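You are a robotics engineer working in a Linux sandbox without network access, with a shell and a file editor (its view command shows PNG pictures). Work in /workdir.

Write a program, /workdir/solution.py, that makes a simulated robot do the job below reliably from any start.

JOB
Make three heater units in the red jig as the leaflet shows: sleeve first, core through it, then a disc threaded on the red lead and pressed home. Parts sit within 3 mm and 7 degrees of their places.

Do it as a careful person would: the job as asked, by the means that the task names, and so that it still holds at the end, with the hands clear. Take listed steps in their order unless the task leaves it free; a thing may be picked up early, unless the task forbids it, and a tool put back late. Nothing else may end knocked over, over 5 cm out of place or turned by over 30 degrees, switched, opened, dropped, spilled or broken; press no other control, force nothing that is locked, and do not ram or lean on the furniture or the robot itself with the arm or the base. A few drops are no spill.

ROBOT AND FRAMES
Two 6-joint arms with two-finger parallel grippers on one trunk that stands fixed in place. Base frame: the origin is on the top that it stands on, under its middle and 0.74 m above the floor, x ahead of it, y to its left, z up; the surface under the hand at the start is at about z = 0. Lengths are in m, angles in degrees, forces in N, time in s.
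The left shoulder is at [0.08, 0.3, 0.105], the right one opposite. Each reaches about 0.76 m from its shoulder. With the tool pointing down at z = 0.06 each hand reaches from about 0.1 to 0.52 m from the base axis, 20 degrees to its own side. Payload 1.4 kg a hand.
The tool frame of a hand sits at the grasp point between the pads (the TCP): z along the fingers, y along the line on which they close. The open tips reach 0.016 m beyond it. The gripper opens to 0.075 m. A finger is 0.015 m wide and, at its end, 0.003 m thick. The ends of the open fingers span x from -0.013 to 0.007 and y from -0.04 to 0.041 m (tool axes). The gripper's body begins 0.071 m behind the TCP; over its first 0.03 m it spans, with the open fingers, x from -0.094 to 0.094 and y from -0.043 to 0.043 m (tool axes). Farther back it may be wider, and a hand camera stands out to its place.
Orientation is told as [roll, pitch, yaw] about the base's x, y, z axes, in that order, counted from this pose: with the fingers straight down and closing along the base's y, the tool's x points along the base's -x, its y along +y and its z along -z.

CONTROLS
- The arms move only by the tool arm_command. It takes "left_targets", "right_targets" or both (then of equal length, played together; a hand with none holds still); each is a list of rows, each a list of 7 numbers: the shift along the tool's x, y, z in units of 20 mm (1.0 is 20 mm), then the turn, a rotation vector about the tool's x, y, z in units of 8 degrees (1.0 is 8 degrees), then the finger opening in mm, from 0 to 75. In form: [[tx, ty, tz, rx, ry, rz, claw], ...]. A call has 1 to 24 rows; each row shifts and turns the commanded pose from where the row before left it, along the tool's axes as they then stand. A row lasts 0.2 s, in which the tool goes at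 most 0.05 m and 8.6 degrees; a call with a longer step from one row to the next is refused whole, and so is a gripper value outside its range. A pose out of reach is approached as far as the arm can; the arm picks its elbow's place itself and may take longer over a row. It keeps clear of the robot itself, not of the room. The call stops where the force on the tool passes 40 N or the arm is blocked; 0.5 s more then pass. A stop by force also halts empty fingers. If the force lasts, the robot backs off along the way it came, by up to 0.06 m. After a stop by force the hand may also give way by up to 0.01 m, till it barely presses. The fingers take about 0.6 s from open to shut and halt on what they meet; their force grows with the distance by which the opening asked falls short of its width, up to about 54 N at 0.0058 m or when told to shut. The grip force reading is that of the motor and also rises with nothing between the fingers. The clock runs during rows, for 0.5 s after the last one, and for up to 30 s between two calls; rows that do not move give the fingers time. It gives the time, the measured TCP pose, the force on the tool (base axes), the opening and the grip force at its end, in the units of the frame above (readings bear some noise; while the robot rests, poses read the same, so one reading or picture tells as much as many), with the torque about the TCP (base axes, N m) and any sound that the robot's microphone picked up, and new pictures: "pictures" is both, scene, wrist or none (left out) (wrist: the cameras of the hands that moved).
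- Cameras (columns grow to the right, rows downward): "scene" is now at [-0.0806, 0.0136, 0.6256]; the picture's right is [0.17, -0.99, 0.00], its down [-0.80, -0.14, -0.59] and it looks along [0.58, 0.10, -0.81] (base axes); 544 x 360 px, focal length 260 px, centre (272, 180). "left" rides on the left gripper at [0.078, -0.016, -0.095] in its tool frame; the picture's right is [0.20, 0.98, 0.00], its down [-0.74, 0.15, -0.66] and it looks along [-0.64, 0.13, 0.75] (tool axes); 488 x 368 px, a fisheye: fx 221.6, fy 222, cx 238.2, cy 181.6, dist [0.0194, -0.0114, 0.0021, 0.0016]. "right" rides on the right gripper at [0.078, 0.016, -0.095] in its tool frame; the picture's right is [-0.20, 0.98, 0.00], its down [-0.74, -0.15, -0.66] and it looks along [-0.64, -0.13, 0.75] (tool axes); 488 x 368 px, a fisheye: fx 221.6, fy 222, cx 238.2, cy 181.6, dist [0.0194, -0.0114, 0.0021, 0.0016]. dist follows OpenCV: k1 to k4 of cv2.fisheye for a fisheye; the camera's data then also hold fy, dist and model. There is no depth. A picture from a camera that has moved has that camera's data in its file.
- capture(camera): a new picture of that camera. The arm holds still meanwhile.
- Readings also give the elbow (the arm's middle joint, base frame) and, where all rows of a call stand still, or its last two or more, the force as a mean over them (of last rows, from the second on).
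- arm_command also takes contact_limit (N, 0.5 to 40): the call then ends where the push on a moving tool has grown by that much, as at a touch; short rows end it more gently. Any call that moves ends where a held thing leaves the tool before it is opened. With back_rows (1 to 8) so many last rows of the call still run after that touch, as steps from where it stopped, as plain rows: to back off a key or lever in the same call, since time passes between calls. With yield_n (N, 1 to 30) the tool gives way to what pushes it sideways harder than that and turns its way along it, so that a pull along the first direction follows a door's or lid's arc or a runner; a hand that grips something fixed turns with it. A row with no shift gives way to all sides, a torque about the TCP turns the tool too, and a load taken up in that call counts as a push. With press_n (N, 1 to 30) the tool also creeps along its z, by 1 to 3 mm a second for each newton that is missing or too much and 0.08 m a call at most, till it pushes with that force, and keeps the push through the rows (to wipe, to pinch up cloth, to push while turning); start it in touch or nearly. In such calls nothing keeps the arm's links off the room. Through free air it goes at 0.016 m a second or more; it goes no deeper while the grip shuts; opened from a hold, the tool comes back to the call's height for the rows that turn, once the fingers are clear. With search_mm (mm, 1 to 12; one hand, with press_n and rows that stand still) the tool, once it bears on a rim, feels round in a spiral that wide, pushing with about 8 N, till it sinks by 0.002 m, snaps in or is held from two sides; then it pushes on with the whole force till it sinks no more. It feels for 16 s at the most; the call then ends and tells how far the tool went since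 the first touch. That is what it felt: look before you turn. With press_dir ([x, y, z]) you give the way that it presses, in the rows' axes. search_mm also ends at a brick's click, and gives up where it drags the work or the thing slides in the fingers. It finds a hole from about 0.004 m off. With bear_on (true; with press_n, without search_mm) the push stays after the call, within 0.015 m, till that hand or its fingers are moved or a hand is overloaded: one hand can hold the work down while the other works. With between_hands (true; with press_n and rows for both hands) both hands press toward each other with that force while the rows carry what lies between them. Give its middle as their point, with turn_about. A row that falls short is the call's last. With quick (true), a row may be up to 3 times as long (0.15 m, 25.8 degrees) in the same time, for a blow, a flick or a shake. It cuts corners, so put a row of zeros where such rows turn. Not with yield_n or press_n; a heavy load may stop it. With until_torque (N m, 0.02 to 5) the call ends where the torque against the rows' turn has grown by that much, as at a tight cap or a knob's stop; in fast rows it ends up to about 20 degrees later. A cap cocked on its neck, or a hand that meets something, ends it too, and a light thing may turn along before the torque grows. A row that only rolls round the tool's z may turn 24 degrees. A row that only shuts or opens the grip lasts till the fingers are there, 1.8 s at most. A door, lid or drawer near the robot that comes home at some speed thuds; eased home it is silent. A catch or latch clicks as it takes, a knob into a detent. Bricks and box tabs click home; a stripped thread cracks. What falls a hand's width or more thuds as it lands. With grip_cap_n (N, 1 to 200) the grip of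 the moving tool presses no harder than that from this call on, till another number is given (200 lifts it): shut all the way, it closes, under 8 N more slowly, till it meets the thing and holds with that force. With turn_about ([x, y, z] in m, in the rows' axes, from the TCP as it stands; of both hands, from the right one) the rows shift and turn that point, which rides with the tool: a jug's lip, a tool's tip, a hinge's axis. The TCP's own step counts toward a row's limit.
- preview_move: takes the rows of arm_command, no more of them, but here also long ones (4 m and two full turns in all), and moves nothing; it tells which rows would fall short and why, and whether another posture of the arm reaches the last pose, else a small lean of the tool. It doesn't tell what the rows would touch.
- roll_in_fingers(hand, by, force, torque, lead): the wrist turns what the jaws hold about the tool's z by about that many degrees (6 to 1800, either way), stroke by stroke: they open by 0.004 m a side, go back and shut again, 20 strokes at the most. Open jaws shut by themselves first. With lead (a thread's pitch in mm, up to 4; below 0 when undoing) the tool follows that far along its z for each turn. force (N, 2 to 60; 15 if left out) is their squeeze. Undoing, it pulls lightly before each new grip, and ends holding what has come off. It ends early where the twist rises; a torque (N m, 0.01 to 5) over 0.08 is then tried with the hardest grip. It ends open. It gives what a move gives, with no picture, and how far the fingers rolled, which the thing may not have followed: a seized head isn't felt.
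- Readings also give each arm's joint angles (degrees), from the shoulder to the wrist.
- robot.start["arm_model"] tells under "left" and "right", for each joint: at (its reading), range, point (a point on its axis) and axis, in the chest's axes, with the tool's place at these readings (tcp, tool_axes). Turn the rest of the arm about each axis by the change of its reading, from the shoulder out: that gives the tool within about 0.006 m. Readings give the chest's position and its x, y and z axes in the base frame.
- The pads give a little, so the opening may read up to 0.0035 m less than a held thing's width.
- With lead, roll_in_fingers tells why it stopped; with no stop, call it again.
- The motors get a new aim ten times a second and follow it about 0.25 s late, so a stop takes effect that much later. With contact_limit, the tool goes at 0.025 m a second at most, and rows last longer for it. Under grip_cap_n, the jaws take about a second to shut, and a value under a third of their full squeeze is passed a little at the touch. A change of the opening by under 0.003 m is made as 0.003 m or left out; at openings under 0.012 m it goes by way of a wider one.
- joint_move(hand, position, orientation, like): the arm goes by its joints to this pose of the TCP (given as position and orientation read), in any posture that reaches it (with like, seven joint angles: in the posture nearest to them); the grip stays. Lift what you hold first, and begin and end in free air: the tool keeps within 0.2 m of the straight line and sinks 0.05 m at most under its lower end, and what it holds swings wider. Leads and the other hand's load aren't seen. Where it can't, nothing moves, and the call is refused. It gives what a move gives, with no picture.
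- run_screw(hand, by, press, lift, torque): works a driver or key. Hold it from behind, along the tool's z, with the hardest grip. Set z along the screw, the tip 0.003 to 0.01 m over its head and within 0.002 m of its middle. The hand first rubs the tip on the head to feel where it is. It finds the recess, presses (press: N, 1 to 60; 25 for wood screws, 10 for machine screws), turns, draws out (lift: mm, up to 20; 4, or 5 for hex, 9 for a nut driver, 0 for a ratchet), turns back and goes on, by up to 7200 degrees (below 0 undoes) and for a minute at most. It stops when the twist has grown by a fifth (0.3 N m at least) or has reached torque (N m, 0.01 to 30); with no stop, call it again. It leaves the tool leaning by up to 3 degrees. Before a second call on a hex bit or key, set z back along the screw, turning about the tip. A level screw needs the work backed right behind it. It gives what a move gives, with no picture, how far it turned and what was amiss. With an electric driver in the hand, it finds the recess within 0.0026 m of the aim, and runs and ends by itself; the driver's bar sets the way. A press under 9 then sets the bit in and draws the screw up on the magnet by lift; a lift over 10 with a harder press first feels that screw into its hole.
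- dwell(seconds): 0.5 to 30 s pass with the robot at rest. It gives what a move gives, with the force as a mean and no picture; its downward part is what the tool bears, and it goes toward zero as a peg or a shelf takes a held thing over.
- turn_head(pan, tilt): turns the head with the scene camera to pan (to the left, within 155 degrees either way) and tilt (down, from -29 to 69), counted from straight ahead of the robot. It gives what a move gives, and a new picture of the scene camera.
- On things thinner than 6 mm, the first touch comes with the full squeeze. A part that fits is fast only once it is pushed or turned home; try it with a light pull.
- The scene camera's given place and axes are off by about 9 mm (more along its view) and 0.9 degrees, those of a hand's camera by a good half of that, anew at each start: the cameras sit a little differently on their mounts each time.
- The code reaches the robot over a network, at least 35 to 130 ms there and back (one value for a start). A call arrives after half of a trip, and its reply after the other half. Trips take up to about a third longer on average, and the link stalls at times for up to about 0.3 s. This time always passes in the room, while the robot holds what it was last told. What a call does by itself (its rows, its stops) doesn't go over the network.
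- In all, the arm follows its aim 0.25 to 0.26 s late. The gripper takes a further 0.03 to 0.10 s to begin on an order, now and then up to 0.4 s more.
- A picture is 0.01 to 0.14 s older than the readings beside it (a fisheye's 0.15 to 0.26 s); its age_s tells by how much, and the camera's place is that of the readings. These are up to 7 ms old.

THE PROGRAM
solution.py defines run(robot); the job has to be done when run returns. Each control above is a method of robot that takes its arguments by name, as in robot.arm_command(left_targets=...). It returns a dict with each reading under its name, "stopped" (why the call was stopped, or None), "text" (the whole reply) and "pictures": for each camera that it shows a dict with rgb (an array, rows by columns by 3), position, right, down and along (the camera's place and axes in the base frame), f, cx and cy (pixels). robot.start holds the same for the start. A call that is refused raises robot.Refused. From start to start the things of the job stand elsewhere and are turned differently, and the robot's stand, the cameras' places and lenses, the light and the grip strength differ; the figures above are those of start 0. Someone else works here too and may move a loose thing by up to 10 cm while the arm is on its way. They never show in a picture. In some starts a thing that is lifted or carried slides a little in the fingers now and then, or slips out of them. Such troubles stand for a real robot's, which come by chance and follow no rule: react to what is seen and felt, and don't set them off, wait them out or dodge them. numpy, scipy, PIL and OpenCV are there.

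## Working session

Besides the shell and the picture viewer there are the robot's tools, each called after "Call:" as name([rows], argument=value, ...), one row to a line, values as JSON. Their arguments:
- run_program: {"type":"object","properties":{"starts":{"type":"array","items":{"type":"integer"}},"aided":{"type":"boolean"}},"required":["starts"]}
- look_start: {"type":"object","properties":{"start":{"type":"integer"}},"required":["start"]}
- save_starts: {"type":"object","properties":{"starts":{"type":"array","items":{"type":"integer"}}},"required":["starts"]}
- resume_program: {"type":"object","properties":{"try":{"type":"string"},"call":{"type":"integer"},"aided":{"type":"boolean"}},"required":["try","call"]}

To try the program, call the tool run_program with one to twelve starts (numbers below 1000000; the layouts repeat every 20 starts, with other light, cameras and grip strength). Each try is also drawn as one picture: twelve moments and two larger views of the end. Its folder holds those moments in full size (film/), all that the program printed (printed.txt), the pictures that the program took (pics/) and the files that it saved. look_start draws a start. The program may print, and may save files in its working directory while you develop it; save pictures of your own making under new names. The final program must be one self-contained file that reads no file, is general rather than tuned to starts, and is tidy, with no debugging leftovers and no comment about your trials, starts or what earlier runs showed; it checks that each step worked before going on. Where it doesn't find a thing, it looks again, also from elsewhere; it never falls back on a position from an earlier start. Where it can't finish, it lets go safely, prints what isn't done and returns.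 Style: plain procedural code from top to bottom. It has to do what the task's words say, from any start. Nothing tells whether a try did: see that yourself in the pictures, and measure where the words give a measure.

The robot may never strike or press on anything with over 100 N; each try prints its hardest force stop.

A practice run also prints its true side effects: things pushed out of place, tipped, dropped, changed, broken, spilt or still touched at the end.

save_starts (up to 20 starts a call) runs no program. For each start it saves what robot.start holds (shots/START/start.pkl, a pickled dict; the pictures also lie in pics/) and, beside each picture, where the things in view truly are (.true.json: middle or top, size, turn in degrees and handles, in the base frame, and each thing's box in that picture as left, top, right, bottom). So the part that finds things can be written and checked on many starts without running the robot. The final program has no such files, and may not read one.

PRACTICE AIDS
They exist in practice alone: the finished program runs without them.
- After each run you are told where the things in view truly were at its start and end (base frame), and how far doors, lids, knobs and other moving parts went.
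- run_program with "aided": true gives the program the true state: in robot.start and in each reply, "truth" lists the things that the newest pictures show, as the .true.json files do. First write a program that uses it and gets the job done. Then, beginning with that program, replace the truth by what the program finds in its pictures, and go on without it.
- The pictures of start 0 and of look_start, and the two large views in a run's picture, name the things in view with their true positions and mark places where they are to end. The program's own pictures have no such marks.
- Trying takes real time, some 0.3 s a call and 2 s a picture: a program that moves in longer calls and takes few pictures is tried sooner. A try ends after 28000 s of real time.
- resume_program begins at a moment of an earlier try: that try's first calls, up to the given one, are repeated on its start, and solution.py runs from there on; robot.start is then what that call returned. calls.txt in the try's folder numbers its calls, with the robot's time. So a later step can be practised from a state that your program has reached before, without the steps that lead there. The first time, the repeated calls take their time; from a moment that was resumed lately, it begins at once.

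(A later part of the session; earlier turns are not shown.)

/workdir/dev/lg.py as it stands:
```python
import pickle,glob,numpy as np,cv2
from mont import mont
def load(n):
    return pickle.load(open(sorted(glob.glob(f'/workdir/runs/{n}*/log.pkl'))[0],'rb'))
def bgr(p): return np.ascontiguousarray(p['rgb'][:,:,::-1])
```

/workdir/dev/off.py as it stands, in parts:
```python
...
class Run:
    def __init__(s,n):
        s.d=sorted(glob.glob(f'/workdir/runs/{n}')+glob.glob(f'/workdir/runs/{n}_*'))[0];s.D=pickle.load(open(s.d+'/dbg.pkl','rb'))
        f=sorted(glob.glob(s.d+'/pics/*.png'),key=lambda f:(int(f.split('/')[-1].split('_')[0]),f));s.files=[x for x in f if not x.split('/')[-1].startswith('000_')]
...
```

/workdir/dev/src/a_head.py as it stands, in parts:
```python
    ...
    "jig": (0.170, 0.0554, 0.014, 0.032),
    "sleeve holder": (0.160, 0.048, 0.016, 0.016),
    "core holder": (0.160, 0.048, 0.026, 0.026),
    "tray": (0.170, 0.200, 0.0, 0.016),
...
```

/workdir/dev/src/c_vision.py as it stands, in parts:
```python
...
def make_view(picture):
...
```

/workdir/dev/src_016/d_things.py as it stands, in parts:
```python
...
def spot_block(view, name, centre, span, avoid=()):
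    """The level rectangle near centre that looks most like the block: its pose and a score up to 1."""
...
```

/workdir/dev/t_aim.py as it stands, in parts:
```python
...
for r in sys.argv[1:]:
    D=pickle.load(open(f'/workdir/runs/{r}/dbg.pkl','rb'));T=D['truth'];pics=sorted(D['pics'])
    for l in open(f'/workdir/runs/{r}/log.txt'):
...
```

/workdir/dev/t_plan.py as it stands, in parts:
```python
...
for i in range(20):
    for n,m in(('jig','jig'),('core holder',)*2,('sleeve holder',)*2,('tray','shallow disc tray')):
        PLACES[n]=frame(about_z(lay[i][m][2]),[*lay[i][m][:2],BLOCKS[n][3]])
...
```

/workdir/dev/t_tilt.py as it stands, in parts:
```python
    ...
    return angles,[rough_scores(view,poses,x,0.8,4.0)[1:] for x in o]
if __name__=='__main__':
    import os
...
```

View /workdir/v/a.png

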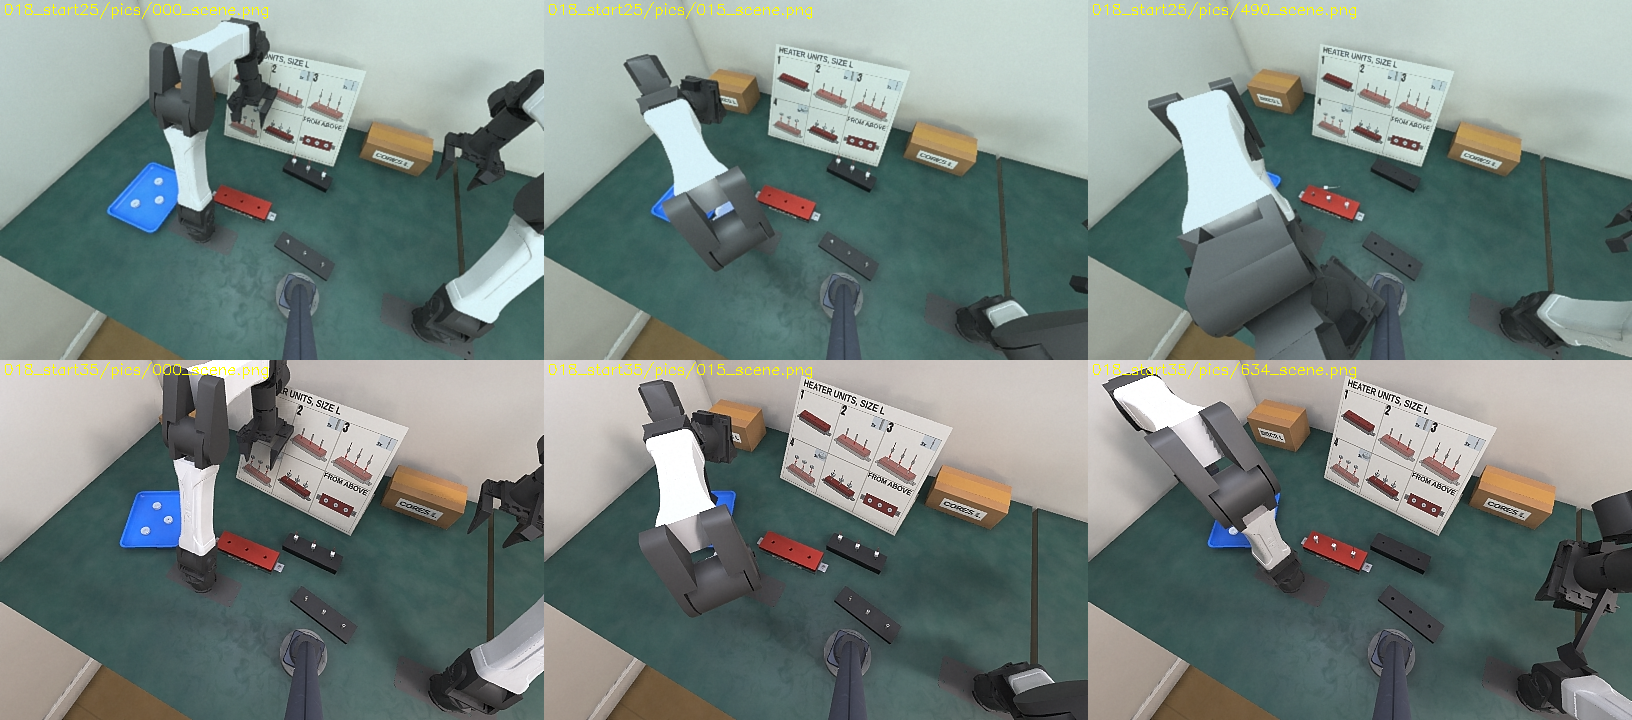

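```bash
cd /workdir/dev
ls ../runs/018_start25/pics | head -4; cat ../runs/018_start25/pics/000_scene.json | head -c 400; cat > t_over.py <<'E'
from off import *
import json,os,sys
def scene(f):
    j=json.load(open(f[:-4]+'.json'));j={k:np.array(v) if isinstance(v,list) else v for k,v in j.items()}
    return make_view(dict(j,rgb=cv2.imread(f)[:,:,::-1].copy()))
def truth(r):
    D=pickle.load(open(f'/workdir/runs/{r}/dbg.pkl','rb'));out={}
    for n in sorted(D['truth']):
        for t in D['truth'][n]: out.setdefault(t['name'].replace('shallow disc ',''),np.array(t['centre']))
    out['jig']=np.median([v['places']['jig'][:3,3] for v in D['pics'].values() if v.get('over')=='jig'],axis=0)
    return out
RUNS=sorted(d for d in os.listdir('/workdir/runs') if d[:3] in('016','017','018'))
if __name__=='__main__':
  for r in RUNS:
    T=truth(r);s=r[4:].ljust(8);centre=np.array([0.3,0.12,0])
    for f in sorted(glob.glob(f'/workdir/runs/{r}/pics/*scene.png'))[:2]:
        v=scene(f)
        for name in('jig','tray'):
            p,sc=spot_block(v,name,centre,0.45);s+=' %.2f/%3.0f'%(sc,1e3*np.linalg.norm((p[:3,3]-T[name])[:2]))
        av=[]
        for k in range(3):
            p,sc=spot_block(v,'sleeve holder',centre,0.45,av);av.append(p[:3,3]);s+=' %.2f/%3.0f'%(sc,min(1e3*np.linalg.norm((p[:3,3]-T[n])[:2]) for n in('sleeve holder','core holder')))
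        s+=' |'
    print(s)
E
python3 t_over.py
```

```text
000_left.json
000_left.png
000_right.json
000_right.png
{"position": [-0.0888, 0.0288, 0.6213], "right": [0.3748, -0.9271, 0.0], "down": [-0.7785, -0.3147, -0.543], "along": [0.5034, 0.2035, -0.8397], "f": 222.7, "cx": 272.0, "cy": 180.0, "age_s": 0.112}start15  0.66/ 38 0.52/ 55 0.87/ 42 0.79/ 43 0.49/330 | 0.69/ 38 0.24/159 0.85/ 42 0.79/ 43 0.50/220 |
start3   0.59/  3 0.57/ 31 0.76/  6 0.69/  3 0.48/370 | 0.59/  3 0.62/ 27 0.74/  7 0.70/  6 0.46/523 |
start4   0.63/ 12 0.48/ 16 0.87/ 18 0.75/ 19 0.50/248 | 0.63/ 12 0.60/ 23 0.84/ 18 0.77/ 19 0.49/ 39 |
start5   0.63/ 27 0.60/ 24 0.75/ 14 0.74/ 23 0.49/285 | 0.63/ 27 0.26/ 49 0.74/ 23 0.74/ 14 0.49/285 |
start6   0.54/ 15 0.64/ 41 0.87/ 10 0.61/ 14 0.52/675 | 0.54/ 15 0.64/ 41 0.86/ 10 0.62/ 14 0.49/ 50 |
start7   0.56/  6 0.60/ 34 0.90/  6 0.77/ 11 0.51/482 | 0.56/  6 0.63/ 21 0.90/  6 0.77/ 11 0.48/ 56 |
start0   0.56/ 21 0.68/ 48 0.88/ 12 0.72/ 19 0.59/652 | 0.56/ 21 0.67/ 47 0.89/ 12 0.72/ 19 0.49/ 66 |
start10  0.57/ 15 0.51/ 18 0.87/ 13 0.73/ 19 0.53/491 | 0.57/ 15 0.62/ 35 0.87/ 13 0.73/ 23 0.49/ 56 |
start11  0.66/ 18 0.54/ 32 0.85/  8 0.70/ 14 0.50/325 | 0.66/ 18 0.64/ 28 0.85/  8 0.72/ 14 0.46/ 57 |
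start12  0.67/ 27 0.65/  4 0.90/ 23 0.79/ 22 0.53/761 | 0.67/ 27 0.65/  4 0.90/ 23 0.80/ 22 0.51/ 75 |
start13  0.58/ 19 0.65/ 48 0.89/ 10 0.64/ 26 0.51/ 64 | 0.58/ 19 0.65/ 48 0.88/ 10 0.64/ 26 0.51/ 64 |
start14  0.59/  8 0.31/ 43 0.89/ 13 0.72/  9 0.48/377 | 0.59/  8 0.62/ 24 0.88/ 13 0.75/  9 0.48/ 64 |
start16  0.62/ 22 0.61/  8 0.86/ 27 0.77/ 24 0.50/ 70 | 0.62/ 22 0.61/  8 0.86/ 27 0.76/ 24 0.49/ 70 |
start17  0.60/ 24 0.62/ 19 0.90/ 17 0.69/ 24 0.50/ 75 | 0.60/ 24 0.62/ 19 0.90/ 17 0.69/ 24 0.49/ 75 |
start18  0.57/ 15 0.64/ 20 0.87/ 16 0.62/  6 0.49/341 | 0.58/ 15 0.60/ 20 0.87/ 16 0.65/  7 0.47/ 68 |
start19  0.64/ 28 0.73/  9 0.89/ 21 0.74/ 21 0.51/198 | 0.64/ 28 0.77/ 12 0.89/ 21 0.75/ 21 0.49/ 76 |
start8   0.70/ 10 0.46/ 28 0.89/ 11 0.78/ 10 0.49/287 | 0.71/ 10 0.53/ 20 0.88/ 11 0.78/ 10 0.47/ 47 |
start9   0.63/ 10 0.45/ 32 0.90/  8 0.73/  8 0.50/364 | 0.64/ 10 0.61/  5 0.90/  8 0.75/  8 0.49/ 59 |
start20  0.62/ 11 0.67/  8 0.88/  0 0.71/  1 0.58/606 | 0.62/ 10 0.68/  8 0.88/  0 0.71/  1 0.48/ 56 |
start21  0.63/ 13 0.59/ 31 0.88/ 12 0.70/ 17 0.51/449 | 0.63/ 13 0.62/ 24 0.89/ 12 0.70/ 14 0.50/ 49 |
start22  0.60/  7 0.64/ 23 0.87/ 17 0.63/ 17 0.57/705 | 0.60/  7 0.64/ 23 0.87/ 17 0.68/ 17 0.49/290 |
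start23  0.66/  5 0.59/ 24 0.85/  2 0.73/  8 0.50/377 | 0.66/  5 0.63/ 23 0.84/  2 0.74/  8 0.46/543 |
start24  0.61/ 22 0.47/ 29 0.85/ 18 0.65/ 14 0.49/238 | 0.61/ 22 0.54/ 48 0.82/ 18 0.66/ 14 0.48/ 50 |
start25  0.67/ 27 0.60/ 40 0.75/ 13 0.70/ 13 0.47/275 | 0.67/ 27 0.23/213 0.75/ 13 0.69/ 13 0.46/297 |
start26  0.57/  7 0.62/ 28 0.85/  7 0.61/  8 0.55/652 | 0.57/  7 0.62/ 28 0.86/  7 0.61/  8 0.50/188 |
start27  0.54/ 20 0.59/ 33 0.82/ 14 0.63/ 17 0.49/484 | 0.54/ 20 0.62/ 21 0.81/ 18 0.63/ 17 0.44/644 |
start28  0.72/ 20 0.38/ 48 0.90/ 20 0.77/ 24 0.49/283 | 0.72/ 20 0.60/ 28 0.89/ 20 0.78/ 24 0.48/ 65 |
start29  0.51/ 21 0.44/ 30 0.87/  9 0.68/ 21 0.50/ 58 | 0.50/ 21 0.63/ 46 0.87/  9 0.69/ 21 0.50/ 58 |
start35  0.67/ 26 0.58/ 13 0.89/ 11 0.79/  7 0.49/289 | 0.70/ 22 0.25/553 0.86/ 11 0.81/  7 0.48/147 |
start38  0.54/ 25 0.60/ 44 0.84/  6 0.62/ 18 0.49/336 | 0.54/ 25 0.58/ 43 0.84/  6 0.63/ 18 0.46/ 52 |
```

```bash
cd /workdir/dev; wc -l src/*.py; cat build.sh; cat src/a_head.py src/b_motion.py
```

```text
  143 src/a_head.py
  168 src/b_motion.py
  183 src/c_vision.py
  129 src/d_things.py
  112 src/e_parts.py
  106 src/f_plan.py
   86 src/g_survey.py
  119 src/h_pick.py
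  151 src/i_set.py
   47 src/k_run.py
 1244 total
#!/bin/bash
# build.sh [extra files...]
cd /workdir/dev
python3 - "$@" <<'P'
import sys,glob,re
t=''
for f in sorted(glob.glob('src/*.py'))+sys.argv[1:]:
    t+=open(f).read().strip('\n')+'\n\n\n'
t=t.rstrip('\n')+'\n'
compile(t,'solution.py','exec');open('/workdir/solution.py','w').write(t);print(len(t.splitlines()),'lines')
P
"""Makes three heater units in the red jig: sleeves, then cores, then discs pressed home.

The scene camera only tells roughly where things are. Each pick and each fit is steered by the
hand's own camera, which matches the known outlines of the jig, holders, tray and parts to the
edges in its picture. Lengths are in metres and angles in degrees, unless noted.
"""
import itertools

import cv2
import numpy as np
from scipy import ndimage
from scipy.optimize import linear_sum_assignment
from scipy.spatial.transform import Rotation

# ---------------------------------------------------------------- sizes

MM = 0.001
UP = np.array([0.0, 0.0, 1.0])
FINGERS_DOWN = np.diag([-1.0, 1.0, -1.0])
CORNERS = np.array([[1, 1, 0], [-1, 1, 0], [-1, -1, 0], [1, -1, 0]])

# Length, width, height of the side face, and height of the top above the table.
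BLOCKS = {
    "jig": (0.170, 0.0554, 0.014, 0.032),
    "sleeve holder": (0.160, 0.048, 0.016, 0.016),
    "core holder": (0.160, 0.048, 0.026, 0.026),
    "tray": (0.170, 0.200, 0.0, 0.016),
}
FLOOR = 0.004
JIG_PITCH = 0.055
HOLDER_PITCH = 0.052
SLEEVE_LENGTH, SLEEVE_RADIUS = 0.030, 0.003
PIN_LENGTH, PIN_RADIUS = 0.043, 0.00165
COLLAR_HEIGHT, COLLAR_WIDTH = 0.010, 0.0086
CORE_LENGTH, LEAD_END, LEAD_RADIUS = 0.085, 0.0818, 0.0008
DISC_HEIGHT, DISC_RADIUS = 0.0073, 0.01225

# For each kind of part: its width between the pads, the opening for taking it, the fingertips' height
# above its lower end, the height to come from, the lift that frees it, its lower end's height above
# the jig's top when seated, how far it goes in, and how far off it still finds its way.
KINDS = {
    "sleeve": {"width": 0.006, "opening": 0.026, "grip": 0.021, "hover": 0.045, "lift": 0.030,
               "seat": -0.016, "depth": 0.016, "play": 0.0010},
    "core": {"width": 0.009, "opening": 0.030, "grip": 0.041, "hover": 0.060, "lift": 0.050,
             "seat": -0.028, "depth": 0.042, "play": 0.0013},
    "disc": {"width": 0.025, "opening": 0.040, "grip": 0.0012, "hover": 0.045, "lift": 0.025,
             "seat": 0.025, "depth": 0.032, "play": 0.0020},
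}

# Corners of one finger in the tool frame, with y counted from its pad.
FINGER = MM * np.array([
    [6.2, 1.0, 16.3], [6.7, 3.1, 13.0], [6.6, 7.4, -10.5], [6.3, 26.1, -55.0],
    [-5.9, -0.4, 14.7], [-42.4, 1.9, -25.0], [6.5, 0.0, -10.0],
    [6.5, 0.0, -70.0], [6.5, 28.0, -70.0], [-60.0, 0.0, -60.0], [-60.0, 28.0, -70.0]])

# What the program knows at each moment; run() fills these.
LINK = {}
HANDS = {}
PLACES = {}
STOCK = {}
UNITS = []
TURNS = {}
TROUBLES = []


# ---------------------------------------------------------------- frames

def frame(turn=None, place=None):
    """A pose, or a stack of poses, from its rotation and its place."""
    turn = np.eye(3) if turn is None else turn
    pose = np.tile(np.eye(4), turn.shape[:-2] + (1, 1))
    pose[..., :3, :3] = turn
    pose[..., :3, 3] = 0.0 if place is None else place
    return pose


def inverse(pose):
    return frame(pose[:3, :3].T, -pose[:3, :3].T @ pose[:3, 3])


def apply(pose, points):
    return np.asarray(points) @ np.swapaxes(pose[..., :3, :3], -1, -2) + (
        pose[..., None, :3, 3] if pose.ndim > 2 else pose[:3, 3])


def shifted(pose, by):
    return frame(pose[..., :3, :3], pose[..., :3, 3] + by)


def turn_by(vector):
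    """Rotation matrix of a rotation vector in radians."""
    return Rotation.from_rotvec(vector).as_matrix()


def nudge(steps):
    """Poses of small steps, each a shift and a rotation vector."""
    return frame(turn_by(steps[..., 3:]), steps[..., :3])


def step_of(pose):
    return np.r_[pose[:3, 3], Rotation.from_matrix(pose[:3, :3]).as_rotvec()]


def about_z(angle):
    return turn_by(np.radians(angle)[..., None] * UP)


def about_y(angle):
    return turn_by(np.radians(angle)[..., None] * [0, 1, 0])


def unit(vectors):
    return vectors / (np.linalg.norm(vectors, axis=-1, keepdims=True) + 1e-12)


def apart(a, b):
    """The level distance between the places of two poses."""
    return np.linalg.norm((a - b)[..., :2, 3], axis=-1)


def bearing(vector):
    return np.degrees(np.arctan2(vector[..., 1], vector[..., 0]))


def wrapped(angle, period=360.0):
    return (angle + period / 2) % period - period / 2


def turn_onto(a, b):
    """The shortest rotation that takes direction a to direction b."""
    axis = np.cross(a, b)
    return turn_by(unit(axis) * np.arctan2(np.linalg.norm(axis), a @ b))


def hand_axes(yaw, lean):
    """Tool axes with a level closing line, the fingers leaning forward toward the bearing yaw."""
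    return about_z(yaw) @ about_y(-lean) @ FINGERS_DOWN


def spread(shift_mm, turn_deg):
    """Standard deviations of a pose, along and about its own axes."""
    return np.r_[np.broadcast_to(shift_mm, 3) * MM, np.radians(np.broadcast_to(turn_deg, 3))]


# ---------------------------------------------------------------- arm motion

TRAVEL_HEIGHT = 0.17
TOUCH = 3.5


def reading(hand):
    """The tool's pose as the motors tell it."""
    reply = LINK["reply"]
    turn = Rotation.from_euler("xyz", reply[hand + "_orientation"], degrees=True).as_matrix()
    return frame(turn @ FINGERS_DOWN, reply[hand + "_position"])


def force_on(hand):
    return np.array(LINK["reply"][hand + "_force"])


def arm_turn(hand, place):
    return about_z(bearing(place - HANDS[hand]["base"]))


def tilt_error(hand, place):
    """The rotation from the read to the true tool axes. It swings round with the arm."""
    swing = arm_turn(hand, place)
    return swing @ HANDS[hand]["tilt"] @ np.swapaxes(swing, -1, -2)


def tool_pose(hand):
    read = reading(hand)
    return frame(tilt_error(hand, read[:3, 3]) @ read[:3, :3], read[:3, 3])


def as_command(hand, pose):
    place = pose[..., :3, 3]
    return frame(np.swapaxes(tilt_error(hand, place), -1, -2) @ pose[..., :3, :3], place)


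def arm_shape(hand, poses):
    """For these tool poses: how far the tightest joint stays from its limit, the shoulder and the elbow."""
    x_axis, y_axis, z_axis, place = (poses[..., :3, k] for k in range(4))
    wrist = place - 0.0445 * x_axis - 0.166 * z_axis - HANDS[hand]["base"]
    out = unit(wrist * [1, 1, 0])
    pitch = np.arctan2((z_axis * out).sum(-1), z_axis[..., 2])
    far = (wrist * out).sum(-1) - 0.0742 * np.sin(pitch) - 0.02
    high = wrist[..., 2] - 0.0742 * np.cos(pitch) - 0.105
    upper, fore = 0.264, 0.2523
    bend = np.arccos(np.clip((far ** 2 + high ** 2 - upper ** 2 - fore ** 2) / (2 * upper * fore), -1, 1))
    lift = np.arctan2(far, high) - np.arctan2(fore * np.sin(bend), upper + fore * np.cos(bend))
    wrist_pitch = wrapped(np.degrees(pitch - lift - bend) - 13.75)
    level_x = unit(np.cross(np.cross(UP, out), z_axis))
    roll = np.degrees(np.arctan2((y_axis * level_x).sum(-1), (x_axis * level_x).sum(-1)))
    bend = np.degrees(bend)
    room = np.minimum.reduce([0.6 * (bend - 12), 158 - bend, 88 - np.abs(wrist_pitch), 118 - np.abs(roll)])
    shoulder = HANDS[hand]["base"] + 0.02 * out + 0.105 * UP
    return room, shoulder, shoulder + upper * (np.sin(lift)[..., None] * out + np.cos(lift)[..., None] * UP)


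def within_reach(hand, pose):
    """The pose, leaned outward as little as the arm needs to get there."""
    axis = -arm_turn(hand, pose[:3, 3])[:, 1]
    options = frame(turn_by(np.radians(np.arange(0, 61, 2))[:, None] * axis) @ pose[:3, :3], pose[:3, 3])
    room = arm_shape(hand, options)[0]
    return options[np.argmax(room >= min(4.0, room.max()))]


def rows_between(start, poses, opening, stride):
    rows = []
    for end in poses:
        step = step_of(inverse(start) @ end)
        count = int(max(np.linalg.norm(step[:3]) / stride, np.linalg.norm(step[3:]) / (4 * stride))) + 1
        for k in range(count):
            shift = turn_by(step[3:] * k / count).T @ step[:3] / count
            rows.append([*map(float, shift / 0.02), *map(float, np.degrees(step[3:]) / count / 8), opening / MM])
        start = end
    return rows


def command(hand, poses=(), opening=None, stride=0.03, rest=0, **options):
    """Runs the aim through these poses. Returns False if the arm was stopped on the way."""
    state = HANDS[hand]
    if opening is not None:
        state["opening"] = float(opening)
    rows = rows_between(state["aim"], poses, state["opening"], stride)
    rows += [[0.0] * 6 + [state["opening"] / MM]] * rest
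    if len(poses):
        state["aim"] = poses[-1]
    for k in range(0, len(rows), 24):
        reply = LINK["robot"].arm_command(**{hand + "_targets": rows[k:k + 24]}, pictures="none", **options)
        LINK["reply"] = reply
        LINK["heard"] += reply["text"].partition("heard:")[2].partition("\n")[0]
        if reply["stopped"] or "commanded pose is now" in reply["text"]:
            state["aim"] = reading(hand)
            return False
    if np.linalg.norm(force_on(hand)) < TOUCH:
        lag = np.clip((reading(hand) - state["aim"])[:3, 3], -6 * MM, 6 * MM)
        state["lag"] = 0.3 * state["lag"] + 0.7 * lag
    return True


def move(hand, pose, **options):
    """A short straight move, aimed off by as much as the soft joints lag behind hereabouts."""
    return command(hand, [shifted(as_command(hand, pose), -HANDS[hand]["lag"])], **options)


def route(hand, start, goal):
    """Poses that lead up from start, across at travel height clear of the arm's base, and down to goal."""
    base = HANDS[hand]["base"]
    angles = [Rotation.from_matrix(arm_turn(hand, end[:3, 3]).T @ end[:3, :3] @ FINGERS_DOWN).as_euler("ZYX")
              for end in (start, goal)]
    tops = [np.r_[end[:2, 3], max(end[2, 3], TRAVEL_HEIGHT)] for end in (start, goal)]
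    nearest = min(np.linalg.norm((top - base)[:2]) for top in tops)
    poses = [shifted(start, t * (tops[0] - start[:3, 3])) for t in (0.25, 0.5, 0.75)]
    for t in np.linspace(0, 1, 9):
        place = tops[0] + t * (tops[1] - tops[0])
        out = (place - base) * [1, 1, 0]
        least = min(0.22, nearest + 0.3 * t * (1 - t))
        place = place + unit(out) * max(0.0, least - np.linalg.norm(out))
        turn = Rotation.from_euler("ZYX", angles[0] + t * (angles[1] - angles[0])).as_matrix()
        poses.append(frame(arm_turn(hand, place) @ turn @ FINGERS_DOWN, place))
    poses += [shifted(goal, t * (tops[1] - goal[:3, 3])) for t in (0.75, 0.5, 0.25, 0.0)]
    return [within_reach(hand, pose) for pose in poses]


def travel(hand, goal, **options):
    """Brings the tool to a far pose. Returns False if it didn't get there."""
    goal = within_reach(hand, as_command(hand, goal))
    for _ in range(2):
        if command(hand, route(hand, HANDS[hand]["aim"], goal), rest=1, **options):
            return True
        if LINK["reply"]["stopped"]:
            break
    return False


def settle(hand, pose, within=0.5 * MM):
    """Brings the tool to the pose against the joints' friction. Returns False if it was stopped."""
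    for _ in range(6):
        if not move(hand, pose, stride=0.008):
            return False
        if np.linalg.norm((pose - reading(hand))[:3, 3] * [1, 1, 0.5]) < within:
            break
    return True


def set_fingers(hand, opening, **options):
    command(hand, opening=opening, rest=4, **options)
    return LINK["reply"][hand + "_opening"]


def lower(hand, depth, step=1.5 * MM, limit=TOUCH):
    """Lowers the tool step by step, giving way sideways. Returns True once it bears on something."""
    count = int(np.ceil(depth / step))
    for _ in range(count):
        sideways = force_on(hand) * [1, 1, 0]
        give = unit(sideways) * np.clip(np.linalg.norm(sideways) - 2, 0, 3) * 0.25 * MM
        if not command(hand, [shifted(HANDS[hand]["aim"], give - depth / count * UP)]):
            return True
        if force_on(hand)[2] > limit and command(hand, rest=3) and force_on(hand)[2] > limit - 0.5:
            return True
    return False


def rise(hand, height):
    """Raises the tool straight up from where it really is."""
    start = frame(HANDS[hand]["aim"][:3, :3], reading(hand)[:3, 3] - HANDS[hand]["lag"])
    poses = [within_reach(hand, shifted(start, t * height * UP)) for t in (0.0, 0.25, 0.5, 0.75, 1.0)]
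    return command(hand, poses, stride=0.008)
```

```bash
cd /workdir/dev; cat src/c_vision.py src/d_things.py
```

```text
# ---------------------------------------------------------------- pictures

def to_pixels(view, points):
    """Pixels of points given in the camera's frame."""
    centre = np.array([view["cx"], view["cy"]])
    if "dist" not in view:
        return points[..., :2] / np.maximum(points[..., 2:], MM) * view["f"] + centre
    radius = np.hypot(points[..., 0], points[..., 1]) + 1e-12
    angle = np.arctan2(radius, points[..., 2])
    bent = angle * np.polyval([*view["dist"][::-1], 1.0], angle ** 2)
    return points[..., :2] * (bent / radius)[..., None] * [view["f"], view["fy"]] + centre


def pixels_of(view, pose, points):
    """Pixels of points of a thing that stands at pose."""
    return to_pixels(view, apply(inverse(view["eye"]) @ pose, points))


def sample(image, pixels, how=cv2.INTER_LINEAR):
    pixels = np.atleast_2d(pixels).astype(np.float32)
    values = cv2.remap(image, pixels[..., 0], pixels[..., 1], how)
    return values.reshape(pixels.shape[:-1] + image.shape[2:])


def hide(view, pose, points, margin=2):
    """Takes the convex hull of these points out of the view's usable pixels."""
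    points = np.asarray(points)
    between = points[:, None, None] + np.linspace(0, 1, 5)[:, None] * (points[:, None] - points[:, None, None])
    hull = cv2.convexHull(np.round(pixels_of(view, pose, between.reshape(-1, 3))).astype(np.int32))
    cv2.fillConvexPoly(view["clear"], hull, 0)
    cv2.polylines(view["clear"], [hull], True, 0, 2 * margin)


def finger_corners(side, opening):
    return (FINGER + [0, opening / 2, 0]) * [1, side, 1]


def make_view(picture):
    view = dict(picture, image=picture["rgb"].astype(np.float32), slopes={})
    axes = Rotation.from_matrix(np.c_[picture["right"], picture["down"], picture["along"]]).as_matrix()
    view["eye"] = frame(axes, picture["position"])
    view["clear"] = np.zeros(picture["rgb"].shape[:2], np.uint8)
    view["clear"][3:-3, 3:-3] = 1
    if "dist" in view:
        rows, columns = np.indices(view["clear"].shape)
        view["clear"][(np.hypot(columns - view["cx"], rows - view["cy"]) > 236) | (rows > 300)] = 0
    return view


def take_picture(camera):
    return make_view(LINK["robot"].capture(camera=camera)["pictures"][camera])


def look(hand):
    """A picture of the hand's camera, with its true mount and with the fingers masked."""
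    view = take_picture(hand)
    view["tool"] = tool_pose(hand)
    view["eye"] = view["tool"] @ HANDS[hand]["mount"]
    for side in (-1, 1):
        corners = finger_corners(side, LINK["reply"][hand + "_opening"])
        hide(view, view["tool"], corners[[0, 1, 2, 4, 6]])
        hide(view, view["tool"], corners[2:])
    return view


# ---------------------------------------------------------------- matching outlines to edges
# An outline has one row per point: its place, its direction (anticlockwise round the thing as the
# camera sees it) and the mix of red, green and blue that falls on leaving the thing. A mix of
# zeros stands for any change of colour.

BLOOM = 0.3
REDDER = np.array([0.7, -0.7, 0.0])
BRIGHTER = np.array([0.5, 0.5, 0.5])
PALER = np.array([0.0, 0.7, 0.7])
ANY_CHANGE = np.zeros(3)


def line(a, b, count, mix):
    a, b = np.asarray(a, float), np.asarray(b, float)
    places = a + ((np.arange(count) + 0.5) / count)[:, None] * (b - a)
    return np.c_[places, np.tile(unit(b - a), (count, 1)), np.tile(mix, (count, 1))]


def arc(radius, height, first, last, count, mix):
    angles = np.radians(np.linspace(first, last, count))
    c, s, zero = np.cos(angles), np.sin(angles), np.zeros(count)
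    return np.c_[radius * c, radius * s, zero + height, -s, c, zero, np.tile(mix, (count, 1))]


def flanks(eye, radius, low, high, count, mix):
    """The two sides of an upright cylinder."""
    side = radius * np.cross(UP, unit(eye * [1, 1, 0]))
    return np.vstack([line(side + low * UP, side + high * UP, count, mix),
                      line(high * UP - side, low * UP - side, count, mix)])


def outline_pixels(view, pose, outline):
    """Where an outline shows, its outward normals there, and which of its points can be seen."""
    pixels = pixels_of(view, pose, outline[:, :3])
    along = unit(pixels_of(view, pose, outline[:, :3] + 0.1 * MM * outline[:, 3:6]) - pixels)
    return pixels, along[:, ::-1] * [-1, 1], sample(view["clear"], pixels, cv2.INTER_NEAREST) > 0


def fall(slopes, mix):
    return np.where(mix.any(-1), -(slopes * mix).sum(-1), 0.8 * np.linalg.norm(slopes, axis=-1))


def nearest_edges(view, pixels, normals, mix, reach):
    """Offset along each normal to the best edge within reach, in pixels, and that edge's strength."""
    steps = np.arange(-reach - 2, reach + 2.01, 0.5)
    across = pixels[:, None] + steps[:, None] * normals[:, None]
    along = normals[:, None, ::-1] * [1, -1]
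    colours = sum(sample(view["image"], across + k * along, cv2.INTER_CUBIC) for k in (-1, 0, 1)) / 3
    strength = fall(2 * ndimage.gaussian_filter1d(colours, 1.4, axis=1, order=1), mix[:, None])[:, 3:-3]
    steps = steps[4:-4]
    before, here, after = strength[:, :-2], strength[:, 1:-1], strength[:, 2:]
    peaks = np.where((here >= before) & (here > after), here, 0.0)
    best = np.arange(len(pixels)), np.argmax(peaks * np.exp(-0.5 * (steps / reach) ** 2), axis=1)
    bend = np.minimum((before - 2 * here + after)[best], -1e-6)
    return steps[best[1]] + np.clip(0.25 * (before - after)[best] / bend, -0.25, 0.25), peaks[best]


def rough_scores(view, poses, outline, blur, faint):
    """How well the outline lies on edges of the blurred picture, for many poses at once."""
    if blur not in view["slopes"]:
        soft = cv2.GaussianBlur(view["image"], (0, 0), blur)
        view["slopes"][blur] = [cv2.Sobel(soft, cv2.CV_32F, *d) * blur / 8 * view["clear"][..., None]
                                for d in ((1, 0), (0, 1))]
    _, normals, _ = outline_pixels(view, poses[0], outline)
    pixels = pixels_of(view, poses, outline[:, :3])
    slopes = sum(sample(image, pixels) * normals[:, k, None] for k, image in enumerate(view["slopes"][blur]))
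    strength = fall(slopes, outline[:, 6:])
    return (strength / (np.abs(strength) + 2 * faint)).sum(axis=1)


def refine(views, shape, pose, guess, doubt, faint):
    """Least-squares fit of the outline to the nearest edges. Returns the pose and a report.

    Bright things look a little too large, so the outline may also swell by part of a pixel.
    """
    swell, doubt = BLOOM, np.r_[doubt, 0.2]
    for reach in (4, 3, 2, 2):
        found = []
        for view in views:
            outline = shape(view, apply(inverse(pose), view["eye"][:3, 3]))
            pixels, normals, seen = outline_pixels(view, pose, outline)
            offsets, strength = nearest_edges(view, pixels + swell * normals, normals, outline[:, 6:], reach)
            edges = pixels + (swell + offsets)[:, None] * normals
            found.append((view, outline[:, :3], edges, normals, seen, strength))
        seen, strength = (np.concatenate([f[k] for f in found]) for k in (4, 5))
        usable = seen * np.clip(strength / faint - 0.5, 0, 1)
        for _ in range(3):
            poses = pose @ nudge(np.vstack([np.zeros(6), 1e-6 * np.eye(6)]))
            misses = np.hstack([((pixels_of(f[0], poses, f[1]) - f[2]) * f[3]).sum(-1) for f in found]) + swell
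            slopes = np.vstack([(misses[1:] - misses[0]) / 1e-6, np.ones(len(seen))])
            agree = usable / (1 + (misses[0] / (0.3 * reach)) ** 2)
            weights = agree / 0.5 ** 2
            off = np.r_[step_of(inverse(guess) @ pose), swell - BLOOM]
            certainty = (slopes * weights) @ slopes.T + np.diag(doubt ** -2.0)
            step = -np.linalg.solve(certainty, (slopes * weights) @ misses[0] + off / doubt ** 2)
            pose, swell = pose @ nudge(step[:6]), swell + step[6]
    return pose, {"share": agree.sum() / max(seen.sum(), 1), "seen": seen.mean(), "swell": swell,
                  "score": agree.sum() - 0.5 * (seen - agree).sum() - 0.5 * ((off / doubt) ** 2).sum()}


def fit(views, shape, guess, doubt, faint=4.0, blurs=()):
    """Finds the pose of a shape near guess. With blurs, it first tries many poses within the doubt."""
    starts = [guess]
    if blurs:
        random = np.random.default_rng(0)
        outlines = [shape(view, apply(inverse(guess), view["eye"][:3, 3])) for view in views]
        best, width = np.zeros((1, 6)), 1.1 * doubt
        for blur in blurs:
            steps = np.vstack([best, best[random.integers(len(best), size=1500)]
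                               + width * random.standard_normal((1500, 6))])
            poses = guess @ nudge(steps)
            scores = sum(rough_scores(v, poses, o, blur, faint) for v, o in zip(views, outlines))
            best = steps[np.argsort(0.2 * ((steps / doubt) ** 2).sum(axis=1) - scores)[:20]]
            width = 0.45 * width
        starts += list(guess @ nudge(best[[0, 1, 3, 7]]))
    return max((refine(views, shape, start, guess, doubt, faint) for start in starts), key=lambda f: f[1]["score"])


# ---------------------------------------------------------------- the cameras' mounts

def fingers_outline(view, eye):
    parts = []
    for side in (-1, 1):
        tip, taper, kink, knuckle, heel, root = finger_corners(side, view["opening"])[:6]
        edges = [(taper, kink, 8), (kink, knuckle, 14)]
        if side * (heel[1] - eye[1]) > 4 * MM:
            edges.append((root, heel, 14))
        for a, b, count in edges:
            a, b = a + 0.12 * (b - a), b + 0.12 * (a - b)
            parts.append(line(*((b, a) if side < 0 else (a, b))[::-1], count, -BRIGHTER))
        ahead = unit(tip - (kink + 0.7 * heel + 0.3 * root) / 2)
        across = unit(np.cross(ahead, tip - eye))
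        parts.append(line(tip - 1e-5 * across, tip + 1e-5 * across, 3, -BRIGHTER))
    return np.vstack(parts)


def find_mount(hand):
    """Finds where the hand's camera really sits, from the outline of its fingers against the wall."""
    side = np.sign(HANDS[hand]["base"][1])
    for yaw, lean in ((10, 58), (35, 66), (-10, 70)):
        travel(hand, frame(hand_axes(side * yaw, lean), HANDS[hand]["base"] + [0.23, side * 0.15, 0.19]))
        views = []
        for opening in (0.075, 0.026):
            opening = set_fingers(hand, opening)
            views.append(dict(take_picture(hand), eye=HANDS[hand]["mount"], opening=opening))
        fingers, report = fit(views, fingers_outline, np.eye(4), spread(5, 0.3), blurs=(6, 4, 2, 1.5))
        if report["share"] > 0.75:
            HANDS[hand]["mount"] = inverse(fingers) @ HANDS[hand]["mount"]
            return True
    return False


# ---------------------------------------------------------------- jig, holders and tray

def colour_maps(view):
    """How much each pixel looks like the jig, a holder, the tray, the table or a white part (0 to 1)."""
    if "maps" not in view:
        r, g, b = cv2.GaussianBlur(view["image"], (0, 0), 0.8).transpose(2, 0, 1)
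        total = r + g + b + 30
        red = np.clip(10 * (r - np.maximum(g, b)) / total - 0.3, 0, 1)
        blue = np.clip(12 * (b - g) / total - 0.7, 0, 1)
        greenish = (g - r) / total
        mat = (greenish > 0.04) & (blue == 0) & (view["clear"] > 0)
        usual, level = (np.median(greenish[mat]), np.median(g[mat])) if mat.any() else (0.1, 80.0)
        table = np.clip(2.5 * greenish / usual - 0.6, 0, 1) * (1 - blue)
        plain = (1 - table) * (1 - red) * (1 - blue)
        bright = np.clip(2 * np.minimum(r, g) / level - 2.4, 0, 1)
        view["maps"] = {"jig": red, "tray": blue, "table": table, "white": bright * (1 - red),
                        "sleeve holder": plain * (1 - bright), "core holder": plain * (1 - bright)}
    return view["maps"]


def plan_view(view, values, height, centre, span, cell):
    """A map of the picture's values on a level plane: the map and its cells' places."""
    steps = np.arange(-span, span + cell / 2, cell)
    places = np.stack(np.meshgrid(centre[0] + steps, centre[1] + steps, [height], indexing="ij"), -1)[:, :, 0]
    pixels = pixels_of(view, np.eye(4), places.reshape(-1, 3)).reshape(len(steps), -1, 2)
    return sample((values * view["clear"]).astype(np.float32), pixels), places


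def spot_block(view, name, centre, span, avoid=()):
    """The level rectangle near centre that looks most like the block: its pose and a score up to 1."""
    length, width, _, top = BLOCKS[name]
    maps, cell, rim = colour_maps(view), 0.004, 0.018
    span += 0.14
    own, places = plan_view(view, maps[name], top - 2 * MM, centre, span, cell)
    table, _ = plan_view(view, maps["table"], top - 2 * MM, centre, span, cell)
    white, _ = plan_view(view, maps["white"], top - 2 * MM, centre, span, cell)
    allowed = np.abs(places[..., :2] - centre[:2]).max(-1) < span - 0.14
    for other in avoid:
        allowed &= np.linalg.norm(places[..., :2] - other[:2], axis=-1) > 0.055
    size = int((np.hypot(length, width) / 2 + rim) / cell) + 1
    grid = np.moveaxis(np.mgrid[-size:size + 1, -size:size + 1, 0:1][..., 0], 0, -1) * cell
    best = None, -np.inf
    for yaw in range(-180, 0, 3):
        outside = (np.abs(grid @ about_z(yaw))[..., :2] - [length / 2, width / 2]).max(-1)
        inner = np.clip(0.5 - outside / cell, 0, 1).astype(np.float32)
        ring = (1 - inner) * (outside < rim)
        scores = (cv2.filter2D(own - table - 0.3 * white, -1, inner / inner.sum())
                  + cv2.filter2D(table - own, -1, ring / ring.sum())) / 2
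        at = np.unravel_index(np.argmax(np.where(allowed, scores, -np.inf)), scores.shape)
        if scores[at] > best[1]:
            best = frame(about_z(yaw), np.r_[places[at][:2], top]), scores[at]
    return best


def block_shape(name):
    length, width, side, _ = BLOCKS[name]
    fold, bevel = (REDDER, 0.5 * MM) if name == "jig" else (BRIGHTER, 0.0)
    corners = CORNERS * [length / 2, width / 2, 0] - bevel * UP

    def shape(view, eye):
        parts = []
        for a, b in zip(corners, np.roll(corners, -1, axis=0)):
            along = unit(b - a)
            a, b = a + 3 * MM * along, b - 3 * MM * along
            count = int(np.linalg.norm(b - a) / (3.5 * MM))
            facing = unit(eye - (a + b) / 2) @ np.cross(along, UP)
            if facing < 0.06 or facing > 0.15:
                parts.append(line(a, b, count, fold if facing > 0.06 else REDDER))
            if facing > 0.25:
                parts.append(line(a - side * UP, b - side * UP, count // 2, REDDER))
        return np.vstack(parts)
    return shape


def sight_block(hand, view, name, close=False):
    """Updates the block's place from this picture, and the hand's tilt, as the block stands level."""
    shape, guess, faint = block_shape(name), PLACES[name], 3.0 if name == "jig" else 1.5
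    if close:
        pose, report = fit([view], shape, guess, spread(2.0, (0.5, 0.5, 1.0)), faint, (2, 1.5))
    else:
        starts = [guess, spot_block(view, name, guess[:3, 3], 0.03)[0]]
        pose, report = max((fit([view], shape, start, spread((8, 8, 7), (2, 2, 3)), faint, (6, 4, 2, 1.5))
                            for start in starts), key=lambda found: found[1]["score"])
    if report["share"] < 0.35 or report["seen"] < 0.3:
        return False
    if pose[:3, 0] @ guess[:3, 0] < 0:
        pose = pose @ frame(about_z(180))
    level, tcp = turn_onto(pose[:3, 2], UP), view["tool"][:3, 3]
    swing = arm_turn(hand, tcp)
    HANDS[hand]["tilt"] = swing.T @ level @ swing @ HANDS[hand]["tilt"]
    level = frame(level, tcp - level @ tcp)
    view["tool"], view["eye"], PLACES[name] = level @ view["tool"], level @ view["eye"], level @ pose
    view["over"] = name
    return True
```

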